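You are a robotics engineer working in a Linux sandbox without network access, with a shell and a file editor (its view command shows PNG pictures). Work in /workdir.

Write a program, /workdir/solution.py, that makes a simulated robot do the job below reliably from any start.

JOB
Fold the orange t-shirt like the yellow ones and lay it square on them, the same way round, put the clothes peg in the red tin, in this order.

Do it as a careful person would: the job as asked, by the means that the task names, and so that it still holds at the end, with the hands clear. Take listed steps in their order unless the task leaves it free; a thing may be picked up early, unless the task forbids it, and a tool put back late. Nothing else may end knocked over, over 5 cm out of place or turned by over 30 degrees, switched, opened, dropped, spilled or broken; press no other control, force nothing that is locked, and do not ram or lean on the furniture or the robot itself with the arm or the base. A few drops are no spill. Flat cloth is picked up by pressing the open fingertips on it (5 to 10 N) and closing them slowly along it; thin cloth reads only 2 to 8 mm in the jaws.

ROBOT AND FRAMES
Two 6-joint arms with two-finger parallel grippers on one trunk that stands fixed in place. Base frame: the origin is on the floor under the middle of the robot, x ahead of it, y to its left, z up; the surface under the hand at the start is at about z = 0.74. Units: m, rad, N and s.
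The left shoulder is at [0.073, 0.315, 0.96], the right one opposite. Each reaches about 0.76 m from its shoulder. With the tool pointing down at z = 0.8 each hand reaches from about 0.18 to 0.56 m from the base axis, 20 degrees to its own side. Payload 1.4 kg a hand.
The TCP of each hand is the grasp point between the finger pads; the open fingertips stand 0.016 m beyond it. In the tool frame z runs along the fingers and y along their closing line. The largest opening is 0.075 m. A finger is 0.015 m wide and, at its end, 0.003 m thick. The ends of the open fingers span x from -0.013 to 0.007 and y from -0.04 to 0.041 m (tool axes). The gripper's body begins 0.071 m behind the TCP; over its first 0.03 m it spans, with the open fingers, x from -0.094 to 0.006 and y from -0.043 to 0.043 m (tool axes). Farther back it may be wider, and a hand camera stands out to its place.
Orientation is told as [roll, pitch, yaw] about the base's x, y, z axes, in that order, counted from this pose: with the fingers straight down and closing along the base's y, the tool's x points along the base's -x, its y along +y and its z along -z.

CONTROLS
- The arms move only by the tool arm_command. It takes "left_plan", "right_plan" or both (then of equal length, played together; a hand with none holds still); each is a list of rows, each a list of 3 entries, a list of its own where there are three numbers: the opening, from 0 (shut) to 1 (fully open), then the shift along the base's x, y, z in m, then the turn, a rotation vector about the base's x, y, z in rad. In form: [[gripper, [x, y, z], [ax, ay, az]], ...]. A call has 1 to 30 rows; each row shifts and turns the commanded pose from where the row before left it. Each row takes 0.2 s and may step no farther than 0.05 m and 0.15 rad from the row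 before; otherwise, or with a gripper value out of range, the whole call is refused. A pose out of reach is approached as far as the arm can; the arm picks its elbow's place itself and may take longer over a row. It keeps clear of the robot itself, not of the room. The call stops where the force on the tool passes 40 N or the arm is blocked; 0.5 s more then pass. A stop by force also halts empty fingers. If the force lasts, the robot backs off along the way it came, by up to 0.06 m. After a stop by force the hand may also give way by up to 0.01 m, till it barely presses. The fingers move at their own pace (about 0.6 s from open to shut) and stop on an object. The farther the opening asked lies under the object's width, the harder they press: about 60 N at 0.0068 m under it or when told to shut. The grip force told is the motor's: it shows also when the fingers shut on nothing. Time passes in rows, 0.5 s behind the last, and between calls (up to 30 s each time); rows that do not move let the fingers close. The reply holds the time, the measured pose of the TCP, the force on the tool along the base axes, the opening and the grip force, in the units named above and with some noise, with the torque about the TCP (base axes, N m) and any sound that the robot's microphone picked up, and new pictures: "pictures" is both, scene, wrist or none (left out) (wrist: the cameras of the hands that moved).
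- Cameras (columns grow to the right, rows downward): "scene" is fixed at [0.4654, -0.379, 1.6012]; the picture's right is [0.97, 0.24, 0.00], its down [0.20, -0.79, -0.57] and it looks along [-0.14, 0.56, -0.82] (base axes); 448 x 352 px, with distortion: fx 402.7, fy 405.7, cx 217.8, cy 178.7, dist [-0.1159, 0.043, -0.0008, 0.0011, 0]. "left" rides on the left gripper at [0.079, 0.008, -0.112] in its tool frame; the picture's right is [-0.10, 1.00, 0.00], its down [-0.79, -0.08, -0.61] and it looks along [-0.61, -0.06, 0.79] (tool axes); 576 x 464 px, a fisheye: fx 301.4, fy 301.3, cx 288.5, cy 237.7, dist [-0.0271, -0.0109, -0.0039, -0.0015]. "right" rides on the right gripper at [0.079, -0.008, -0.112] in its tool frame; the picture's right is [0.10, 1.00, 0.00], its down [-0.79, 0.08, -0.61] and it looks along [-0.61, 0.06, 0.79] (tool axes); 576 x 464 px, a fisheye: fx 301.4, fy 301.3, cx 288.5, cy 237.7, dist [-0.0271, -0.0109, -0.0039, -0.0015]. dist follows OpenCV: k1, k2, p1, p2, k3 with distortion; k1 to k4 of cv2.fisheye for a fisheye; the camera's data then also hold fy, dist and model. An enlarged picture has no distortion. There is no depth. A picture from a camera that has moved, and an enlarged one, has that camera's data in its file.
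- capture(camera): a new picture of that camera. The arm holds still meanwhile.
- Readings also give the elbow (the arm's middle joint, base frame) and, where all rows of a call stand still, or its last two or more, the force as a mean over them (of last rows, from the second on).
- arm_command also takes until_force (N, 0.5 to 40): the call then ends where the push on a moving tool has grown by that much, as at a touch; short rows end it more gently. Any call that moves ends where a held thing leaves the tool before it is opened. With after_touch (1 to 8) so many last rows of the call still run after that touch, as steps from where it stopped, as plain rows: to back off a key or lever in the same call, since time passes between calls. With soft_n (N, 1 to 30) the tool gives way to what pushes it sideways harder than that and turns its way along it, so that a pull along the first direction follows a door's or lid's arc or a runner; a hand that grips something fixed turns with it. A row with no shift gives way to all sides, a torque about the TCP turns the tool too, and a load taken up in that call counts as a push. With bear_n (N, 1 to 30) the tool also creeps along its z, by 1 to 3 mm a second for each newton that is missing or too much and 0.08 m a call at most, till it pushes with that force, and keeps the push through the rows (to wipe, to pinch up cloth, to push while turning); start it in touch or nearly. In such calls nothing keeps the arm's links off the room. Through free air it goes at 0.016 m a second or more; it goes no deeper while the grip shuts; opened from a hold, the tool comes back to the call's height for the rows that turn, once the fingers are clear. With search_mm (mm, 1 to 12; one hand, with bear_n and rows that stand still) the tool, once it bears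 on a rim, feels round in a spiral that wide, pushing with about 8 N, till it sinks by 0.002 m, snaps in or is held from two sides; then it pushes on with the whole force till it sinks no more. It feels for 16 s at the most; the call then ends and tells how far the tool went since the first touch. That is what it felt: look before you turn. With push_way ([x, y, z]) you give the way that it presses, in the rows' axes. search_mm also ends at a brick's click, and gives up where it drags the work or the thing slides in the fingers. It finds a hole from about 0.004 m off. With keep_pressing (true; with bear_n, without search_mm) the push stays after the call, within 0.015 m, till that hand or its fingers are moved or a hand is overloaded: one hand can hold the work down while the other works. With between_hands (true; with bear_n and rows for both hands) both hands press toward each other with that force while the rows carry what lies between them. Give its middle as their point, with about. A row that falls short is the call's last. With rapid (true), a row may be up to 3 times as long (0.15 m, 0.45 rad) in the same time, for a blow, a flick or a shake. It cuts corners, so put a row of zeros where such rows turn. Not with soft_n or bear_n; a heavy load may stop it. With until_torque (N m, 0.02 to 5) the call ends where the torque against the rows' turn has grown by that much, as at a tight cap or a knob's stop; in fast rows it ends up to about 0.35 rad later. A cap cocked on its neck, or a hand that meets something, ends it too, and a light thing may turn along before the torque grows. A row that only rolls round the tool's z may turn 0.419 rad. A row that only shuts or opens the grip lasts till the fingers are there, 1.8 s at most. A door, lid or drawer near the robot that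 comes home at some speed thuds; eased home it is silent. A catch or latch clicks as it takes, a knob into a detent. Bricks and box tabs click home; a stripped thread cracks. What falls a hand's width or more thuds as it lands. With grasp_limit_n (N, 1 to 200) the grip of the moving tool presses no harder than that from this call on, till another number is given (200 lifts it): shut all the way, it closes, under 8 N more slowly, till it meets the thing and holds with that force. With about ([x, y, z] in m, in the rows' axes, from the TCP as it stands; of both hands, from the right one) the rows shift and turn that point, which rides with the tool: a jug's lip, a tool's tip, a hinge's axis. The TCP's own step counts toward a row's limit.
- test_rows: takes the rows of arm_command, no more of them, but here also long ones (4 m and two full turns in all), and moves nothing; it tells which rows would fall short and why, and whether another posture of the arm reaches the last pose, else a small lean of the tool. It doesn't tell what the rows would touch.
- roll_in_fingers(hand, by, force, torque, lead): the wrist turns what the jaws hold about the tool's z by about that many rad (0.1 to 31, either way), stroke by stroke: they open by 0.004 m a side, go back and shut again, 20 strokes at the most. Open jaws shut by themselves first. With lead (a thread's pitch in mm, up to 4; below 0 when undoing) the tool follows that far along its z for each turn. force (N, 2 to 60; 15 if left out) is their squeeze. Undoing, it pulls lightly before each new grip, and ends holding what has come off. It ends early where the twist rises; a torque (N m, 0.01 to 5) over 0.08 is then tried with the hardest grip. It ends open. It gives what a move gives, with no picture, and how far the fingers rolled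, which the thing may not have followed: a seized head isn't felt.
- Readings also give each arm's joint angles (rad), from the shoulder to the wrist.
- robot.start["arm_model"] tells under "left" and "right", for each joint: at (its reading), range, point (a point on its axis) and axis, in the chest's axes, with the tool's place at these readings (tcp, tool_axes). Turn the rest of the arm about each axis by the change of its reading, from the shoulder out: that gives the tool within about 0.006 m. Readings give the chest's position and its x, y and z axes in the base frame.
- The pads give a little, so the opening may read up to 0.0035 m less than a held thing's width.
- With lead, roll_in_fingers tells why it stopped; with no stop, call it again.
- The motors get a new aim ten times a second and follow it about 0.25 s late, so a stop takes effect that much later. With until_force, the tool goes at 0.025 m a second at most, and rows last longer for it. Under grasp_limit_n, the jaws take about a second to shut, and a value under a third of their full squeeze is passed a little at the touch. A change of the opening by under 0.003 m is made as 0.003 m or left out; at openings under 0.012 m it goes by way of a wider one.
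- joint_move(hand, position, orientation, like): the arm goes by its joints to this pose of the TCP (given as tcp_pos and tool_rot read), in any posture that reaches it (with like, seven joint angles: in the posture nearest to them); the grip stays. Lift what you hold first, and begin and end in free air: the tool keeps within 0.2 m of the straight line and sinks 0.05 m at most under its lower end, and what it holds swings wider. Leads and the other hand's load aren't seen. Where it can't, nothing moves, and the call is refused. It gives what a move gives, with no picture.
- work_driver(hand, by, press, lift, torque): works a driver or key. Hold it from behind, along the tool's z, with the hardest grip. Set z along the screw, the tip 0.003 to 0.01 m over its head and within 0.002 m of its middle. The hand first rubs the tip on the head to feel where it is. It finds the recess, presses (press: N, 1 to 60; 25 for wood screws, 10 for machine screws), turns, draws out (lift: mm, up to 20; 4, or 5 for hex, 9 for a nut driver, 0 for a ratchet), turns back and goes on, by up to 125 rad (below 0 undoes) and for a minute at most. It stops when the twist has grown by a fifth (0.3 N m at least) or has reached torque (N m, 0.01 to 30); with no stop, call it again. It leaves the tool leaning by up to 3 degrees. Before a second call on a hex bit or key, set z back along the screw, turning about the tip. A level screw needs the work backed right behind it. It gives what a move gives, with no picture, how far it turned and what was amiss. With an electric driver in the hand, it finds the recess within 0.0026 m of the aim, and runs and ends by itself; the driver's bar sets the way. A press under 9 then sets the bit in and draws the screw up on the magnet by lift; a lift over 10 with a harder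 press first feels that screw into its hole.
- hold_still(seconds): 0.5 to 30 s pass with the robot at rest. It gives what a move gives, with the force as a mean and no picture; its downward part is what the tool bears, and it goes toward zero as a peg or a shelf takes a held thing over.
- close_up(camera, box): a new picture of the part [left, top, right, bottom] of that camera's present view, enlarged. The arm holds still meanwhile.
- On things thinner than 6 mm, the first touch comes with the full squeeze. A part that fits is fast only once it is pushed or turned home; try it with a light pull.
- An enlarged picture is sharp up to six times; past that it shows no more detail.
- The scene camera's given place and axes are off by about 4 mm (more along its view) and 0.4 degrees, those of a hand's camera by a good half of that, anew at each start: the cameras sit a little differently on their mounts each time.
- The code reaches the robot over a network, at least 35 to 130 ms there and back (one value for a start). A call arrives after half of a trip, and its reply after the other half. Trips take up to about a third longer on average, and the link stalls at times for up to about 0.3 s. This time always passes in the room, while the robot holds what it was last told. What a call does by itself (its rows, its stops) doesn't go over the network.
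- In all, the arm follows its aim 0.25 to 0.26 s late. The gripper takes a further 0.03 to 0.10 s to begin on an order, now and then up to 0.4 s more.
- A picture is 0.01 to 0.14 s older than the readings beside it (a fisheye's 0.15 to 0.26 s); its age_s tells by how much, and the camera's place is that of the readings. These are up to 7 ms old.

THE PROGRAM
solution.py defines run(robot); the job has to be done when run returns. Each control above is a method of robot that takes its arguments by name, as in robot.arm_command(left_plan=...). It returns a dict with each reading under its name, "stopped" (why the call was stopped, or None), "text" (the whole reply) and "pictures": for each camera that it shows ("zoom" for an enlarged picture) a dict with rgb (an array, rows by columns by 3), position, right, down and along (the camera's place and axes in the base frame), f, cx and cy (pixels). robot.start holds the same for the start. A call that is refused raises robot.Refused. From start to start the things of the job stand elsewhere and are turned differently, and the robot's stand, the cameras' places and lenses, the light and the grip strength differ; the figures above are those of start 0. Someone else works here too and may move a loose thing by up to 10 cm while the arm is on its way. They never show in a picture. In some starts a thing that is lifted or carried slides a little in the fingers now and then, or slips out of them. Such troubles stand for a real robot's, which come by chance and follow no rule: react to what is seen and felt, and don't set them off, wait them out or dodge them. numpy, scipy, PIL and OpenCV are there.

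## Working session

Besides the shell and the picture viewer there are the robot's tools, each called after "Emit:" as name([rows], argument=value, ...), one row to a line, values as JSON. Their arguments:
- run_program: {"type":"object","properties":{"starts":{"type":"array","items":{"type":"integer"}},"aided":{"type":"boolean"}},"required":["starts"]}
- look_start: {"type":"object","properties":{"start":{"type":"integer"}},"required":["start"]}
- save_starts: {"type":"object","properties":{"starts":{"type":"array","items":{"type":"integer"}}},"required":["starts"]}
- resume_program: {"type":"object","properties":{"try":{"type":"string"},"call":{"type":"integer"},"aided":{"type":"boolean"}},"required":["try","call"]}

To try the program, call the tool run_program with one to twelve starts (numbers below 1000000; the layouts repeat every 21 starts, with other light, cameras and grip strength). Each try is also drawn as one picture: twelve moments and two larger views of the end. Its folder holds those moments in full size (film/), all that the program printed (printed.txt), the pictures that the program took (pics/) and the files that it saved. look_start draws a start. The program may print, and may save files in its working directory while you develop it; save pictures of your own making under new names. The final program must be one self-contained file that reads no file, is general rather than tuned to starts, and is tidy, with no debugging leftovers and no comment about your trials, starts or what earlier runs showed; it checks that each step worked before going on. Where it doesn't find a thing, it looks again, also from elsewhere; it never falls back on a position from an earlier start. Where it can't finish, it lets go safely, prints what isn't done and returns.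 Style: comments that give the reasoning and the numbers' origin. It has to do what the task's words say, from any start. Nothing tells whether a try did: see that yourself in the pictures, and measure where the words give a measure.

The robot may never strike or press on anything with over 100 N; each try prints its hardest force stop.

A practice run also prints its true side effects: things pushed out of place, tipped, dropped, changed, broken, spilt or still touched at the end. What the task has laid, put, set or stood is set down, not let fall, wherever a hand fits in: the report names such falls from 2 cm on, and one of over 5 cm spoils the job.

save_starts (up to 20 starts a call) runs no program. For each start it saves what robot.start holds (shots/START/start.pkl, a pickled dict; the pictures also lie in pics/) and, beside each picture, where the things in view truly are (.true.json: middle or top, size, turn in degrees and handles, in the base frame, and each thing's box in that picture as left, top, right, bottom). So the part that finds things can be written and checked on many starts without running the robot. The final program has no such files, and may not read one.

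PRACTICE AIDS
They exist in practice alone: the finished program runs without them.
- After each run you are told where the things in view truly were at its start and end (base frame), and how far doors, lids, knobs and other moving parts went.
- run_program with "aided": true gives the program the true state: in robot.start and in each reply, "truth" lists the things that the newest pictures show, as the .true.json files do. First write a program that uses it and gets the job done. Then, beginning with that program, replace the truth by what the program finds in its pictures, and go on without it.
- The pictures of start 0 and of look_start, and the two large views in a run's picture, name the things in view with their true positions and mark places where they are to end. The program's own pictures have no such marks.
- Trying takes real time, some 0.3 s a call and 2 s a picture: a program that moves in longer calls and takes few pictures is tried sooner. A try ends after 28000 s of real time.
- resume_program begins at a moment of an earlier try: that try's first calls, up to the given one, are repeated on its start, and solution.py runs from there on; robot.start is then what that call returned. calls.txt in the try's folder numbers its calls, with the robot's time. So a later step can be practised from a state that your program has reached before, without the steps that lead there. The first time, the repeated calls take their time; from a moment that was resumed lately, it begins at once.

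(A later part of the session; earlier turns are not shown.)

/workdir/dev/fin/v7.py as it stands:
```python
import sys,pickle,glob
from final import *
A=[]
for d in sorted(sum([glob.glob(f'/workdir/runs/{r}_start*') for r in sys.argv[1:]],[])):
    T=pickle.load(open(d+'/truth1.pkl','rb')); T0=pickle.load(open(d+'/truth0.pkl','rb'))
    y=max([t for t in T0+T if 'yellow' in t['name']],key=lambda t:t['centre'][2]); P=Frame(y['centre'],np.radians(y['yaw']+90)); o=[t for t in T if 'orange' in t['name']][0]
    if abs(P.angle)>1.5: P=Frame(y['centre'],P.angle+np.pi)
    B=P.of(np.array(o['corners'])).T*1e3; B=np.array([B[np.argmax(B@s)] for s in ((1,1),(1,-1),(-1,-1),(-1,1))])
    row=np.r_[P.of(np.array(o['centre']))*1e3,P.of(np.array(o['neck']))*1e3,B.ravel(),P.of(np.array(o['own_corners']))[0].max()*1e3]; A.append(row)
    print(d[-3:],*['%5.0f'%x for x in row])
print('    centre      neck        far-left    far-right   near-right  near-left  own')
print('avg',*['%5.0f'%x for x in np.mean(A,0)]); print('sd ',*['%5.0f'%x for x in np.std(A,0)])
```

```bash
cd /workdir/dev/fin; ls; wc -l a_core.py b_vision.py c_steps.py; python3 v7.py 031
```

```text
a_core.py
b_vision.py
c_steps.py
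cand.pkl
expo.pkl
final.py
final_peg.pkl
m2.sh
mk.sh
mock2.py
old_final.py
old_final_peg.pkl
t1.py
t10.py
t11.py
t12.py
t13.py
t14.py
t2.py
t3.py
t4.py
t5.py
t6.py
t7.py
t8.py
t9.py
v1.py
v2.py
v3.py
v4.py
v5.py
v6.py
v7.py
v8.py
v9.py
w1.py
x1.py
  400 a_core.py
  335 b_vision.py
  568 c_steps.py
 1303 total
316     1    -2   117     1   103   101   114   -74   -96   -93  -101    84    90
317     1     1   109    -5   106    90    95   -93   -94   -84   -90    89   109
318     5    -2   122     3   117    91    90  -108   -95   -81   -76    98   104
320     1    -4   112    -1   100    99    98   -93   -92  -100   -83    93   110
322    -3     0   109    -1   109    87   112   -76   -98   -92   -97    85    93
324    -6    -2   109    17    98   105    83  -100  -104   -95  -107    90    98
328    -9   -13   110    -7    99    90    87  -100  -115   -88  -102    86    78
329    12    -3   119    -2   116    89   120   -83   -85   -95   -80    89   107
330    -6     7   102    12    96   110    93   -87   -93   -91   -97    98    88
331    -1     1   113    -6   114    85   124   -61   -98   -76   -95    82    98
332    -9    -3   107     9    99    98    84  -108  -104  -101  -106    94    89
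335     4    -1   112   -24   114    83   128   -73   -92   -90   -89    93    97
    centre      neck        far-left    far-right   near-right  near-left  own
avg    -1    -2   112    -0   106    94   102   -88   -97   -91   -94    90    97
sd      6     4     5    10     7     8    16    14     7     7    10     5     9
```

```bash
cd /workdir/dev/fin; cat a_core.py
```

```text
"""Fold the orange t-shirt, lay it on the yellow ones, then put the clothes peg in the red tin.

The yellow shirts lie face up, with their sides and their lower half folded under. The orange one
gets there in two movements, and stays face up throughout:

1. Both hands pinch it on the line of its left side fold and lift it until it hangs. Laid down with
   a swing to the right and back, it comes to lie on both its sides: a strip as wide as the pile.
2. Both hands pinch the strip across its middle and lift it, so that it hangs double. Its ends are
   set on the collar edge of the pile, and the fold is laid back to the opposite edge.

The arms are soft, and their readings are some degrees off. So every command allows for the joints'
friction, the readings are first calibrated on the outline of the flat shirt, and whatever a hand
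is to touch is measured shortly before with a hand's camera.

Units are m, rad and N. A pose is (place of the fingertips, rotation matrix of the tool).
"""
from collections import namedtuple

import cv2
import numpy as np
from scipy import ndimage
from scipy.optimize import least_squares
from scipy.spatial.transform import Rotation

HANDS = ('left', 'right')
UP = np.array([0.0, 0.0, 1.0])
TABLE = 0.74                            # height of the table top
DOWN = np.diag([-1.0, 1.0, -1.0])       # the tool with its fingers straight down
TIP = np.array([-0.003, 0.0, 0.014])    # middle of the fingers' ends, from the TCP in tool axes
LENS = np.array([0.082, 0.0, -0.126])   # the hand's camera, from the fingertips in tool axes


class Stuck(Exception):
    """A step has failed in a way that trying again will not mend."""


# ------------------------------------------------------------------------------------- geometry

def rot(vector):
    return Rotation.from_rotvec(vector).as_matrix()


def turn_between(start, end):
    """The rotation vector, in base axes, that takes one orientation to another."""
    return Rotation.from_matrix(end @ start.T).as_rotvec()


def blend(start, end, share):
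    return rot(share * turn_between(start, end)) @ start


def tool(yaw=0.0, pitch=0.0, roll=0.0):
    """Orientation with the fingers swung ahead by pitch and to the left by roll, heading along yaw."""
    return rot([0, 0, yaw]) @ rot([0, -pitch, 0]) @ rot([roll, 0, 0]) @ DOWN


def heading(angle):
    return np.array([np.cos(angle), np.sin(angle), 0.0])


def bearing(vector):
    return np.arctan2(vector[1], vector[0])


def level_length(vector):
    return np.hypot(vector[0], vector[1])


def steps(limit, step):
    """Values from -limit to limit, both included."""
    return np.arange(-limit, limit + step / 2, step)


def combinations(*axes):
    """All combinations of the given values, as one flat array for each axis."""
    return [axis.ravel() for axis in np.meshgrid(*axes, indexing='ij')]


class Frame:
    """A place and direction on the table: u runs along the direction, v to the left of it."""

    def __init__(self, origin, angle=0.0):
        self.origin = np.array([origin[0], origin[1], TABLE])
        self.angle = angle
        self.u, self.v = heading(angle), heading(angle + np.pi / 2)

    def at(self, u, v, height=0.0):
        return self.origin + u * self.u + v * self.v + height * UP

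    def of(self, points):
        return np.array([(points - self.origin) @ self.u, (points - self.origin) @ self.v])

    def moved(self, u, v, turn=0.0):
        return Frame(self.at(u, v), self.angle + turn)


# -------------------------------------------------------------------------------- model of an arm

# Sizes as in the robot's arm model: where the first joint stands, the second joint's offset from
# it, the three links, and the way from the fifth joint to the TCP in tool axes.
BASE = {'left': np.array([0.06, 0.3, 0.96]), 'right': np.array([0.06, -0.3, 0.96])}
OFFSET, UPPER, FORE, LINK = 0.02, 0.264, 0.2522, 0.074
WRIST = np.array([0.044, 0.0, 0.1663])
# Middle and half width of the three wrist joints' ranges, less 0.03 rad at either stop.
WRIST_MIDDLE, WRIST_RANGE = np.array([-0.24, 0.0, 0.0]), np.array([1.54, 1.54, 2.06])
# Measured on the arm: each joint's stiffness in N m/rad, and how far its own weight pulls it down.
STIFFNESS = np.array([80.0, 80.0, 80.0, 10.0, 10.0, 10.0])
SAG = np.array([0.0, 0.004, 0.004, 0.0, 0.0, 0.0])
BREAKAWAY = 0.006   # travel of a joint over which its friction builds up or changes its sign


def forward(hand, q):
    """TCP and orientation at these joint angles."""
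    out = heading(q[0])
    upper, fore, link = np.cumsum(q[1:4])

    def ray(slope):
        return np.cos(slope) * out + np.sin(slope) * UP

    z = np.cos(q[4]) * ray(link) + np.sin(q[4]) * np.cross(UP, out)
    below = ray(link - np.pi / 2)
    x = np.cos(q[5]) * below + np.sin(q[5]) * np.cross(z, below)
    R = np.stack([x, np.cross(z, x), z], 1)
    wrist = BASE[hand] + OFFSET * out + UPPER * ray(upper) + FORE * ray(fore) + LINK * ray(link)
    return wrist + R @ WRIST, R


def inverse(hand, tcp, R):
    """Joint angles, elbow up, and the span that the two long links must bridge. Takes arrays too."""
    wx, wy, wz = np.moveaxis(tcp - R @ WRIST - BASE[hand], -1, 0)
    x, z = R[..., 0], R[..., 2]
    base = np.arctan2(wy, wx)
    c, s = np.cos(base), np.sin(base)
    link = np.arctan2(z[..., 2], z[..., 0] * c + z[..., 1] * s)
    out, up = np.hypot(wx, wy) - OFFSET - LINK * np.cos(link), wz - LINK * np.sin(link)
    span = np.hypot(out, up)
    d = np.clip(span, 0.05, UPPER + FORE - 1e-6)
    upper = np.arctan2(up, out) + np.arccos((d * d + UPPER ** 2 - FORE ** 2) / (2 * d * UPPER))
    fore = np.arctan2(up, out) - np.arccos((d * d + FORE ** 2 - UPPER ** 2) / (2 * d * FORE))
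    below = np.stack([np.sin(link) * c, np.sin(link) * s, -np.cos(link)], -1)
    q = [base, upper, fore - upper, (link - fore + np.pi) % (2 * np.pi) - np.pi,
         np.arcsin(np.clip(z[..., 1] * c - z[..., 0] * s, -1, 1)),
         np.arctan2((np.cross(below, x) * z).sum(-1), (below * x).sum(-1))]
    return np.stack(q, -1), span


def angles_for(hand, tip, R):
    return inverse(hand, tip - R @ TIP, R)[0]


def strain(hand, tip, R, spare):
    """How far a pose lies beyond the arm's reach less a spare length; 0.1 rad counts as 1 cm."""
    q, span = inverse(hand, tip - R @ TIP, R)
    wrist = 0.1 * (abs(q[..., 3:] - WRIST_MIDDLE) - WRIST_RANGE).max(-1)
    return np.maximum(0, spare + np.maximum.reduce([span - UPPER - FORE, 0.1 - span, wrist]))


def strain_rising(hand, tip, R, spare, rise):
    """The strain of a pose from which the hand has to rise straight up."""
    return np.maximum(strain(hand, tip, R, spare), strain(hand, tip + rise * UP, R, spare))


def lean(hand, tip, R, spare):
    """The orientation leant outward as little as it takes to bring the pose within reach."""
    axis = np.cross(tip - BASE[hand], UP)
    angles = np.arange(0, 1.6, 0.01)
    options = rot(angles[:, None] * axis / np.linalg.norm(axis)) @ R
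    return options[np.argmin(strain(hand, tip, options, spare) + 0.004 * angles)]


def command(hand, q, drag):
    """The TCP pose to ask for, so that the joints come to rest at q.

    Friction stops each joint short of its aim by a dead band, measured by coming to one pose from
    both sides. drag tells for each joint, from -1 to 1, which way it is being pulled through it.
    """
    dead_band = np.array([0.006, 0.016 + 0.016 * np.cos(q[1]), 0.017, 0.0255, 0.023, 0.023])
    return forward(hand, q + SAG + dead_band * drag)


def yield_under(hand, q, force):
    """How far beyond q the joints must be aimed for the fingertips to press down with this force."""
    def height(angles):
        tcp, R = forward(hand, angles)
        return (tcp + R @ TIP)[2]

    levers = np.array([(height(q + 1e-5 * axis) - height(q)) / 1e-5 for axis in np.eye(6)])
    return -force * levers / STIFFNESS


def hand_points(width):
    """Points on fingers, gripper body and camera, from the fingertips in tool axes."""
    fingers = [(x, side * (width / 2 + 0.004 + 0.4 * back), -back)
               for back in np.arange(0, 0.09, 0.012) for x in (0.01, -0.01 - 0.65 * back)
               for side in (1, -1)]
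    body = [(x, y, z) for x in (0.01, -0.04, -0.092) for y in (-0.05, 0.05)
            for z in (-0.085, -0.115, -0.17)]
    camera = [LENS + (x, y, z) for x in (-0.017, 0.017) for y in (-0.025, 0.025) for z in (-0.022, 0.008)]
    return np.array(fingers + body + camera)


Block = namedtuple('Block', 'frame half_u half_v height')
PLATE = Block(Frame((0, 0)), 0.164, 0.436, 0.118)   # the plate that carries the arms


def clash(tip, R, points, blocks):
    """How deep these points of the hand reach into any block; below 0, the gap. Takes arrays too."""
    places = tip[..., None, :] + points @ np.swapaxes(R, -1, -2)
    depths = []
    for block in blocks:
        u, v = block.frame.of(places)
        inside = [block.half_u - abs(u), block.half_v - abs(v), TABLE + block.height - places[..., 2]]
        depths.append(np.minimum.reduce(inside).max(-1))
    return np.maximum.reduce(depths)


# ------------------------------------------------------------------------------ arms and cameras

NARROW = 0.2    # an opening at which the fingers hide little from the hand's camera
AXES = ('right', 'down', 'along')


def corrected(pic, errors):
    """A hand's picture with its camera where it truly was.

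    errors holds six offsets of the joints' readings, then the camera's shift and turn on its mount.
    """
    tcp_read, R_read = forward(pic['hand'], pic['q'])
    tcp, R = forward(pic['hand'], pic['q'] + errors[:6])
    turn = R @ rot(errors[9:]) @ R_read.T
    position = tcp + R @ (R_read.T @ (pic['position'] - tcp_read) + errors[6:9])
    return dict(pic, position=position, **{axis: turn @ pic[axis] for axis in AXES})


class Rig:
    """The robot, moved by poses of the fingertips, with friction and reading errors allowed for."""

    def __init__(self, robot):
        self.robot, self.reply = robot, robot.start
        self.scene = robot.start['pictures']['scene']
        self.scene_grey = table_grey(self.scene)
        self.grip = dict.fromkeys(HANDS, NARROW)
        self.errors = {hand: np.zeros(12) for hand in HANDS}
        self.drag = {hand: np.zeros(6) for hand in HANDS}
        # Rows are steps from the commanded pose, which no reading tells, so it is tracked here.
        self.aim = {hand: command(hand, self.angles(hand), 0) for hand in HANDS}
        self.tracked = dict.fromkeys(HANDS, False)

    def reading(self, hand):
        """TCP and orientation as the robot reads them."""
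        R = Rotation.from_euler('xyz', self.reply[hand + '_tool_rot']).as_matrix() @ DOWN
        return np.array(self.reply[hand + '_tcp_pos']), R

    def angles(self, hand):
        return inverse(hand, *self.reading(hand))[0]

    def pose(self, hand):
        """Where the fingertips truly are."""
        tcp, R = forward(hand, self.angles(hand) + self.errors[hand][:6])
        return tcp + R @ TIP, R

    def as_read(self, hand, pose, spare=0.014):
        """What the readings will show once the hand truly has this pose."""
        tip = np.array(pose[0], float)
        q = angles_for(hand, tip, lean(hand, tip, pose[1], spare))
        tcp, R = forward(hand, q - self.errors[hand][:6])
        return tcp + R @ TIP, R

    def width(self, hand):
        return self.reply[hand + '_width']

    def stopped(self, why=''):
        return bool(self.reply['stopped']) and why in self.reply['stopped']

    def holds(self, hand, least):
        """Whether something at least this thick is between the shut fingers."""
        if self.stopped():
            self.reply = self.robot.hold_still(seconds=1.0)   # jaws that lost their thing shut first
        return self.width(hand) >= least

    def send(self, rows, drag=None, **options):
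        """Play rows and follow the commanded pose. True if they ran to their end."""
        self.reply = self.robot.arm_command(**{hand + '_plan': rows[hand] for hand in rows}, **options)
        done = not self.stopped() and not any('out of reach' in name for name in self.reply)
        for hand in rows:
            self.grip[hand] = rows[hand][-1][0]
            tcp, R = self.aim[hand]
            for _, shift, turn in rows[hand]:
                tcp, R = tcp + shift, rot(turn) @ R
            if not done:
                # A call that ends early leaves the measured pose as the commanded one.
                tcp, R = self.reading(hand)
                self.drag[hand], self.tracked[hand] = np.zeros(6), False
            elif drag:
                # Where the arm came to rest hints at the command too; leaning on that stops drift.
                hint = command(hand, self.angles(hand), drag[hand])
                trust = 0.6 if self.tracked[hand] else 1.0
                tcp, R = tcp + trust * (hint[0] - tcp), blend(R, hint[1], trust)
                self.drag[hand], self.tracked[hand] = drag[hand], True
            self.aim[hand] = tcp, R
        if self.stopped('passed its limit'):
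            raise Stuck('a hand has met something in its way')
        return done

    def follow(self, ways, speed, spare, **options):
        """Go in straight lines through poses given as readings, the hands in step."""
        q = {hand: self.angles(hand) for hand in ways}
        starts = {hand: (tcp + R @ TIP, R) for hand in ways for tcp, R in [self.reading(hand)]}
        aim, drag, rows = dict(self.aim), dict(self.drag), {hand: [] for hand in ways}
        for poses in zip(*ways.values()):
            ends = {hand: (tip, lean(hand, tip, R, spare)) for hand, (tip, R) in zip(ways, poses)}
            # A row lasts 0.2 s; 0.65 rad/s is about as fast as rows may turn.
            seconds = max(max(np.linalg.norm(ends[hand][0] - tip) / speed,
                              np.linalg.norm(turn_between(R, ends[hand][1])) / 0.65)
                          for hand, (tip, R) in starts.items())
            count = max(1, int(np.ceil(seconds / 0.2)))
            for share in np.arange(1, count + 1) / count:
                moves = {}
                for hand, (tip, R) in starts.items():
                    tip = tip + share * (ends[hand][0] - tip)
                    new = angles_for(hand, tip, lean(hand, tip, blend(R, ends[hand][1], share), spare))
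                    drag[hand] = np.clip(drag[hand] + (new - q[hand]) / BREAKAWAY, -1, 1)
                    tcp, R = command(hand, new, drag[hand])
                    moves[hand] = tcp - aim[hand][0], turn_between(aim[hand][1], R)
                    q[hand], aim[hand] = new, (tcp, R)
                # Steps that leaning or friction has made too long for one row are split.
                parts = 1 + int(max(max(np.linalg.norm(shift) / 0.049, np.linalg.norm(turn) / 0.148)
                                    for shift, turn in moves.values()))
                for hand, (shift, turn) in moves.items():
                    rows[hand] += [[self.grip[hand], (shift / parts).tolist(), (turn / parts).tolist()]] * parts
            starts = ends
        total = max(map(len, rows.values()))
        return all(self.send({hand: rows[hand][first:first + 30] for hand in ways},
                             drag if first + 30 >= total else None, **options)
                   for first in range(0, total, 30))

    def move(self, speed=0.22, within=None, **ways):
        """Take each hand named through its list of poses.

        A hand that ends farther than within from its last pose is sent there again, and so is one
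        that a stop or the end of its reach has left 2 cm short.
        """
        spare = 0.014
        ways = {hand: [self.as_read(hand, pose, spare) for pose in way] for hand, way in ways.items()}
        done = self.follow(ways, speed, spare)
        for _ in range(2):
            limit = within if done else within or 0.02
            if limit is None or self.stopped('left the tool'):
                return
            off = {hand: way[-1:] for hand, way in ways.items() for tcp, R in [self.reading(hand)]
                   if np.linalg.norm(tcp + R @ TIP - way[-1][0]) > limit}
            if not off:
                return
            spare += 0 if done else 0.01
            done = self.follow(off, min(speed, 0.1), spare)

    def move_both(self, pairs, speed):
        self.move(speed, left=[pair[0] for pair in pairs], right=[pair[1] for pair in pairs])

    def press(self, force, **poses):
        """Set the fingertips down at these poses, then let the joints' own springs press them on."""
        rows, drag = {}, {}
        for hand, pose in poses.items():
            q = angles_for(hand, *self.as_read(hand, pose))
            beyond = yield_under(hand, q, force)
            arriving = np.clip(self.drag[hand] + (q - self.angles(hand)) / BREAKAWAY, -1, 1)
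            drag[hand] = np.clip(arriving + beyond / 0.01, -1, 1)
            (tcp, R), rows[hand] = self.aim[hand], []
            # Two rows come down, four build up the push.
            for part, push in ((0.5, 0), (1, 0), (1, 0.25), (1, 0.5), (1, 0.75), (1, 1)):
                goal = command(hand, q + push * beyond, arriving + push * (drag[hand] - arriving))
                shift, turn = part * (goal[0] - tcp), part * turn_between(R, goal[1])
                rows[hand].append([self.grip[hand], shift.tolist(), turn.tolist()])
                tcp, R = tcp + shift, rot(turn) @ R
        if self.send(rows):
            self.drag.update(drag)

    def jaws(self, hands, openings, sink=0.0, **options):
        """Run the jaws through these openings, a row each, sinking by so much in every row."""
        rows = [[float(opening), [0, 0, -sink], [0, 0, 0]] for opening in openings]
        return self.send(dict.fromkeys(hands, rows), **options)

    def look(self, hand):
        """A picture from this hand's camera."""
        # The arm trails its command and the picture its readings, by about 0.25 s each.
        self.reply = self.robot.hold_still(seconds=0.7)
        pic = self.robot.capture(camera=hand)['pictures'][hand]
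        pic = corrected(dict(pic, hand=hand, q=self.angles(hand), width=self.width(hand)), self.errors[hand])
        return dict(pic, grey=table_grey(pic))

    def overview(self, xs, ys):
        """An enlarged picture of this part of the table from the scene camera."""
        corners = project(self.scene, np.array([(x, y, TABLE) for x in xs for y in ys]))
        size = np.array(self.scene['rgb'].shape[1::-1])
        low = np.clip(corners.min(0), 0, size - 20)
        high = np.clip(corners.max(0), low + 20, size)
        reply = self.robot.close_up(camera='scene', box=[int(edge) for edge in (*low, *high)])
        return dict(reply['pictures']['zoom'], grey=self.scene_grey)
```

```bash
cd /workdir/dev/fin; cat b_vision.py
```

```text
# --------------------------------------------------------------------------------------- seeing

def project(pic, points):
    """Pixels (column, row) of points in the base frame; far outside for what is out of view."""
    x, y, z = ((points - pic['position']) @ pic[axis] for axis in AXES)
    if pic.get('model') == 'fisheye':
        radius = np.maximum(np.hypot(x, y), 1e-9)
        angle = np.arctan2(radius, z)
        seen = angle < 1.15     # the rim of the fisheye's image circle
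        scale = angle * (1 + sum(k * angle ** (2 * i + 2) for i, k in enumerate(pic['dist']))) / radius
        u, v = x * scale, y * scale
    else:
        seen = z > 0.01
        u, v = x / np.maximum(z, 0.01), y / np.maximum(z, 0.01)
        if pic.get('model') == 'radial':
            k1, k2, p1, p2, k3 = pic['dist']
            r2 = u * u + v * v
            seen &= r2 < 1.2    # farther out the polynomial folds back into the picture
            gain = 1 + k1 * r2 + k2 * r2 ** 2 + k3 * r2 ** 3
            u, v = (u * gain + 2 * p1 * u * v + p2 * (r2 + 2 * u * u),
                    v * gain + 2 * p2 * u * v + p1 * (r2 + 2 * v * v))
    pixels = np.stack([pic['f'] * u + pic['cx'], pic.get('fy', pic['f']) * v + pic['cy']], -1)
    return np.where(seen[..., None], pixels, -1e4)


def fisheye_rays(pic):
    """The direction in which each pixel of a hand's picture looks, in the camera's own axes."""
    row, column = np.indices(pic['rgb'].shape[:2])
    x, y = (column - pic['cx']) / pic['f'], (row - pic['cy']) / pic['fy']
    angle = radius = np.maximum(np.hypot(x, y), 1e-9)
    for _ in range(6):
        angle = radius / (1 + sum(k * angle ** (2 * i + 2) for i, k in enumerate(pic['dist'])))
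    return np.stack([x * np.sin(angle) / radius, y * np.sin(angle) / radius, np.cos(angle)], -1)


def plan_view(pic, frame, height, us, vs, cell=0.002):
    """The picture as seen from straight above, true for things at this height over the table.

    Gives the colours (black where out of view) and each cell's u and v in the frame.
    """
    u, v = np.meshgrid(np.arange(*us, cell), np.arange(*vs, cell), indexing='ij')
    pixels = project(pic, frame.at(u[..., None], v[..., None], height)).astype(np.float32)
    return cv2.remap(pic['rgb'], pixels[..., 0], pixels[..., 1], cv2.INTER_LINEAR), u, v


def table_grey(pic):
    """The colour of the bare table. Judging colours against it cancels light and colour cast."""
    rgb = plan_view(pic, Frame((0, 0)), 0, (0.22, 0.78), (-0.45, 0.43), 0.01)[0].reshape(-1, 3)
    dull = rgb[(np.ptp(rgb, axis=1) < 0.33 * rgb.max(1)) & (rgb.max(1) > 50)]
    return np.median(dull, 0) if len(dull) else np.full(3, 128.0)


def tones(pic, rgb):
    """Hue in degrees (red is 0), saturation, brightness (the table's is 1) and glare of colours.

    Glare is where red is overexposed, which makes a warm colour read yellower, paler and darker.
    """
    hsv = cv2.cvtColor((rgb / pic['grey']).astype(np.float32), cv2.COLOR_RGB2HSV)
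    return (hsv[..., 0] + 60) % 360 - 60, hsv[..., 1], hsv[..., 2], rgb[..., 0] > 245


def largest(mask):
    """The largest patch of a mask, without specks and with its holes (prints, seams) filled."""
    labels, count = ndimage.label(ndimage.binary_opening(mask))
    if not count:
        return np.zeros_like(mask)
    return ndimage.binary_fill_holes(labels == 1 + np.argmax(np.bincount(labels.ravel())[1:]))


# The limits of the colours enclose each thing's tones, in light and in shade, for all three cameras.

def orange(hue, sat, light, glare):
    return (hue > 14) & (hue < 38 + 8 * glare) & (sat > 0.27 - 0.05 * glare) & (light > 0.6)


def yellow_top(hue, sat, light, glare):
    """Yellow that faces the sky: the pile's sides are darker, and would widen its outline."""
    mask = (hue > 37) & (hue < 75 + 15 * glare) & (sat > 0.16 - 0.06 * glare) & (light > 0.9)
    patch = largest(mask)
    if not patch.any():
        return patch
    return ndimage.binary_opening(mask & (light > 0.8 * np.percentile(light[patch], 70)), iterations=2)


def wood(hue, sat, light, glare):
    """Being the brightest thing on the table, wood in glare can be plain white."""
    return (glare | (hue > 22) & (hue < 44) & (sat > 0.15)) & (sat < 0.45) & (light > 1.05)


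def red(hue, sat, light, glare):
    return (hue > -18) & (hue < 14) & (sat > 0.35)


def mirrored(half):
    return np.array(half + [(u, -v) for u, v in half[-2:0:-1]])


# Outlines and sizes are measured on the things themselves. A garment's u points to its collar; the
# flat shirt's origin is the middle of its hem, the pile's its centre.
Garment = namedtuple('Garment', 'colour height outline')
SHIRT = Garment(orange, 0.003, mirrored([(0, 0), (0, 0.167), (0.266, 0.167), (0.248, 0.203), (0.343, 0.26),
                                         (0.412, 0.147), (0.453, 0.054), (0.439, 0)]))
PILE = Garment(yellow_top, 0.04, mirrored([(-0.108, 0), (-0.108, 0.075), (-0.096, 0.087), (0.085, 0.087),
                                           (0.097, 0.075), (0.108, 0.054), (0.098, 0.03), (0.098, 0)]))
PILE_SIZE, PILE_TOP = np.array([0.229, 0.189]), 0.042
Box = namedtuple('Box', 'colour length width height')
PEG = Box(wood, 0.084, 0.017, 0.015)
TIN = Box(red, 0.14, 0.10, 0.04)

# misfit is about 0.1 for a thing in plain view. Up to GOOD its place can be worked with; up to
# ROUGH it is partly hidden, and tells only where to look next.
Fit = namedtuple('Fit', 'frame misfit')
GOOD, ROUGH = 0.22, 0.6


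def match(pic, garment, guess, centre, radius, shift, turns, area, cell=0.002, pull=0.0):
    """Slide and turn a garment's outline, within a radius round a point of it, onto the picture.

    Its colour counts for a place and any other against it; dark cells may be the arm in front of
    it, and count for neither. pull favours the guess along edges that fix nothing. The misfit is
    what lies on the wrong side of the outline, plus what is lacking of the area that should show.
    """
    half, slide = int(radius / cell), int(shift / cell)
    shape = np.zeros((2 * (half + slide) + 1,) * 2, np.float32)
    corners = (garment.outline - centre)[:, ::-1] / cell + half + slide
    cv2.fillPoly(shape, [(corners * 16).round().astype(np.int32)], 1, shift=4)
    offsets = np.arange(-slide, slide + 1) * cell
    span = (-half * cell, (half + 0.5) * cell)
    best_score, best = -np.inf, None
    for turn in turns:
        frame = guess.moved(*centre, turn)
        rgb, u, v = plan_view(pic, frame, garment.height, span, span, cell)
        hue, sat, light, glare = tones(pic, rgb)
        votes = np.where(garment.colour(hue, sat, light, glare), 1.0, -1.0 * (light > 0.5))
        votes = (votes * (np.hypot(u, v) < radius) * cell ** 2).astype(np.float32)
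        scores = cv2.matchTemplate(shape, votes, cv2.TM_CCORR)
        scores = scores - pull * (offsets[:, None] ** 2 + offsets ** 2 + (radius * turn) ** 2)
        i, j = np.unravel_index(scores.argmax(), scores.shape)
        if scores[i, j] > best_score:
            inside = shape[i:i + 2 * half + 1, j:j + 2 * half + 1] > 0
            wrong = abs(votes[inside == (votes < 0)]).sum()
            lacking = max(0.0, area - votes[inside & (votes > 0)].sum())
            best_score = scores[i, j]
            best = Fit(frame.moved(-offsets[i] - centre[0], -offsets[j] - centre[1]), (wrong + lacking) / area)
    return best


def fit_shirt(pic):
    """The flat shirt, sought coarsely over the middle of the table and then finely."""
    middle = (0.22, 0)
    rough = match(pic, SHIRT, Frame((0.25, -0.14)), middle, 0.45, 0.2, steps(0.7, 0.05), 0.14, cell=0.006)
    return match(pic, SHIRT, rough.frame, middle, 0.33, 0.02, steps(0.05, 0.01), 0.14)


def fit_pile(pic, near):
    """The top of the yellow pile, sought coarsely round a place and then finely."""
    rough = match(pic, PILE, Frame(near.origin), (0, 0), 0.3, 0.16, steps(0.6, 0.1), 0.033, cell=0.006)
    return match(pic, PILE, rough.frame, (0, 0), 0.17, 0.02, steps(0.1, 0.01), 0.033)


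def footprint(pic, box, near, radius):
    """Where things of a box's colour and height stand, in 1 mm cells round a place, with u and v.

    An upright convex thing covers its footprint both in the plan view of the table and in that of
    its top, and nothing else in both, however slanting the camera's view.
    """
    mask, span = True, (-radius, radius)
    for height in (0, box.height):
        rgb, u, v = plan_view(pic, near, height, span, span, 0.001)
        patches = ndimage.binary_closing(ndimage.binary_opening(box.colour(*tones(pic, rgb))), iterations=3)
        mask = mask & ndimage.binary_fill_holes(patches)
    return mask, u, v


def box_fits(pic, box, near, radius):
    """The patches of a box's colour on the table; 0.12 m of difference in size is a misfit of 1."""
    mask = footprint(pic, box, near, radius)[0].astype(np.uint8)
    for contour in cv2.findContours(mask, cv2.RETR_EXTERNAL, cv2.CHAIN_APPROX_SIMPLE)[0]:
        cells = cv2.boxPoints(cv2.minAreaRect(contour)) * 0.001 - radius
        corners = near.at(cells[:, 1:], cells[:, :1])
        short, long = sorted((corners[1] - corners[0], corners[2] - corners[1]), key=level_length)
        misfit = np.hypot(level_length(long) - box.length, level_length(short) - box.width) / 0.12
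        x, y, _ = corners.mean(0)
        if misfit < ROUGH and x < 0.79 and y < 0.49:    # beyond that is the railing
            yield Fit(Frame((x, y), bearing(long)), misfit)


def best_of(fits):
    return min(fits, key=lambda fit: fit.misfit, default=Fit(None, np.inf))


def fit_tin(pic, near, radius=0.2):
    return best_of(box_fits(pic, TIN, near, radius))


def fit_peg(pic, near, radius=0.2):
    def between_slats(frame):
        """The bright gaps of the railing can pass for a peg; being upright, they point at the camera."""
        sight = frame.origin - pic['position']
        at_edge = frame.origin[0] > 0.75 or frame.origin[1] > 0.43
        return at_edge and abs(sight @ frame.v) < 0.35 * abs(sight @ frame.u)

    def on_bare_table(frame):
        """Unlike a pale corner of something larger, the peg has darker grey on most sides."""
        rgb, u, v = plan_view(pic, frame, PEG.height, (-0.07, 0.07), (-0.045, 0.045), 0.001)
        hue, sat, light, glare = tones(pic, rgb)
        own = wood(hue, sat, light, glare) & (abs(u) < 0.05) & (abs(v) < PEG.width / 2)
        if not own.any():
            return False
        bare = (sat < 0.2) & (light > 0.45) & (light < 0.85 * np.median(light[own]))
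        return bare[(abs(u) > 0.055) | (abs(v) > 0.022)].mean() > 0.55

    fits = box_fits(pic, PEG, near, radius)
    return best_of(fit for fit in fits if not between_slats(fit.frame) and on_bare_table(fit.frame))


def edge_line(mask, along, across, span, end):
    """The straight line, across as a function of along, on the low (end 0) or high (-1) side of a mask."""
    rows = np.flatnonzero((along[:, 0] > span[0]) & (along[:, 0] < span[1]) & mask.any(1))
    if len(rows) < 10:
        return None
    a = along[rows, 0]
    b = np.array([across[row, mask[row]][end] for row in rows]) + (0.001 if end else -0.001)   # half a cell
    weights = np.ones(len(rows))
    for _ in range(6):
        line = np.poly1d(np.polyfit(a, b, 1, w=weights))
        weights = 1 / np.hypot(1, (b - line(a)) / 0.003)    # bulges of over 3 mm count less
    return line


def fit_strip(pic, guess):
    """Frame (from the middle of the hem), length and width of the shirt with its sides folded under."""
    rgb, u, v = plan_view(pic, guess, 0.006, (-0.06, 0.52), (-0.2, 0.2))
    mask = largest(orange(*tones(pic, rgb)))
    right, left = (edge_line(mask, u, v, (0.03, 0.4), end) for end in (0, -1))
    if right is None:
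        return None
    hem = edge_line(mask.T, v.T, u.T, (right(0) + 0.02, left(0) - 0.02), 0)
    if hem is None:
        return None
    middle = (right + left) / 2
    start = hem(middle(0))
    return guess.moved(start, middle(0), np.arctan(middle[1])), u[mask].max() - start, (left - right)(0.22)


def lies_square(pic, pile):
    """Whether the folded shirt has the pile's size and lies on its edges."""
    rgb, u, v = plan_view(pic, pile, PILE_TOP + 0.015, (-0.2, 0.2), (-0.2, 0.2))
    mask = largest(orange(*tones(pic, rgb)))
    if not mask.any():
        return False
    # The 1st and 99th percentiles pass over the collar's tips; they span 98 % of a rectangle.
    edges = np.percentile([u[mask], v[mask]], [1, 99], axis=1) / 0.98
    misses = np.r_[edges[0] + PILE_SIZE / 2, edges[1] - PILE_SIZE / 2, edges[1] - edges[0] - PILE_SIZE]
    return abs(misses).max() < 0.025 + 0.01     # the job's limit, and what the measure may be off by


def peg_in_tin(pic, tin):
    """Whether the peg shows through the tin's opening, with no part of it out over the rim."""
    rgb, u, v = plan_view(pic, tin, TIN.height, (-0.11, 0.11), (-0.09, 0.09), 0.001)
    hue, sat, light, glare = tones(pic, rgb)
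    # Inside the tin the wood may lie in shade, and is tinged by the red walls.
    mask = (hue > 18) & (hue < 60) & (sat > 0.15) & (light > 0.8) | glare & (sat < 0.2)
    labels = ndimage.label(ndimage.binary_opening(mask))[0]
    within = (abs(u) < TIN.length / 2) & (abs(v) < TIN.width / 2)
    inside = np.bincount(labels[within], minlength=labels.max() + 1)[1:] * 1e-6
    whole = np.bincount(labels.ravel())[1:] * 1e-6
    # The near wall may hide most of the peg.
    return ((inside > 0.25 * PEG.length * PEG.width) & (inside > 0.95 * whole)).any()


# ---------------------------------------------------------------------------------- calibration

# The usual size of the errors, in the order of corrected(). The joints' add up to the 2 to 6 degrees
# by which a hand is off, most of it in the soft wrist; the mount's are 2 mm and a quarter degree.
USUAL_ERRORS = np.r_[np.radians([0.45, 0.7, 0.8, 1.3, 1.3, 2.3]), [0.002] * 3, [0.004] * 3]


def shirt_edge_rays(pic):
    """Rays, in the camera's axes, to where a hand's picture shows the shirt's edge on the table."""
    own = fisheye_rays(pic)
    rays = own @ np.array([pic[axis] for axis in AXES])
    rgb = cv2.GaussianBlur(pic['rgb'], (0, 0), 0.8)
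    # Edges made by the fingers, the gripper's body or the black corners are not the shirt's. They
    # are found where each ray passes the plane of the fingers' near side, 11 mm off their middle.
    tcp, R = forward(pic['hand'], pic['q'])
    lens, in_tool = (pic['position'] - tcp) @ R - TIP, rays @ R
    _, y, z = np.moveaxis(lens + in_tool * (0.011 - lens[0]) / np.minimum(in_tool[..., :1], -1e-3), -1, 0)
    behind_tips = z < 0.008
    hidden = behind_tips & (abs(y) < pic['width'] / 2 + 0.012 - 0.4 * z) | (z < -0.05) | (rgb.max(2) < 12)
    mask = ndimage.binary_fill_holes(largest(orange(*tones(pic, rgb)) & ~hidden) | hidden & behind_tips)
    edge = mask & ~ndimage.binary_erosion(mask, border_value=1) & ~ndimage.binary_dilation(hidden, iterations=6)
    return own[edge & (rays[..., 2] < -0.4)][::6]   # flatter rays tell little about places on the table


def outline_distance(points, outline):
    sides, offsets = np.roll(outline, -1, 0) - outline, points[:, None] - outline
    share = np.clip((offsets * sides).sum(2) / (sides * sides).sum(1), 0, 1)
    return np.linalg.norm(offsets - share[..., None] * sides, axis=2).min(1)


def solve_errors(pics, guess):
    """Both arms' errors and the shirt's frame that put its edges, in all pictures, on its outline.

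    None if the pictures do not agree on one, as when the shirt has been moved between them.
    """
    views = [(pic, rays) for pic in pics for rays in [shirt_edge_rays(pic)] if len(rays) > 15]

    def unpack(x):
        errors = {'left': x[:12] * USUAL_ERRORS, 'right': x[12:24] * USUAL_ERRORS}
        return errors, guess.moved(0.01 * x[24], 0.01 * x[25], 0.02 * x[26])    # the guess's usual errors

    def misses(x):
        """For each view, how far its rays pass from the outline, in units of 1 mm and one pixel."""
        errors, shirt = unpack(x)
        for pic, own in views:
            pic = corrected(pic, errors[pic['hand']])
            rays = own @ np.array([pic[axis] for axis in AXES])
            steep = np.maximum(-rays[:, 2], 0.1)
            lengths = (pic['position'][2] - TABLE - SHIRT.height) / steep
            points = shirt.of(pic['position'] + lengths[:, None] * rays).T
            yield outline_distance(points, SHIRT.outline) * steep / np.hypot(0.001, 0.0025 * lengths)

    def residuals(x, outlier):
        # Neighbouring rays err alike, so a view weighs only as much as 15 independent ones.
        return np.concatenate([x] + [outlier * np.sqrt(np.log1p((miss / outlier) ** 2) * 15 / len(miss))
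                                     for miss in misses(x)])

    x = np.zeros(27)
    for outlier in (20, 6, 2):  # ever stricter, so that a rough start still finds the outline
        x = least_squares(residuals, x, args=(outlier,), max_nfev=25).x
    agreeing = [pic['hand'] for (pic, _), miss in zip(views, misses(x)) if np.median(miss) < 3]
    return unpack(x) if all(agreeing.count(hand) >= 4 for hand in HANDS) else None
```

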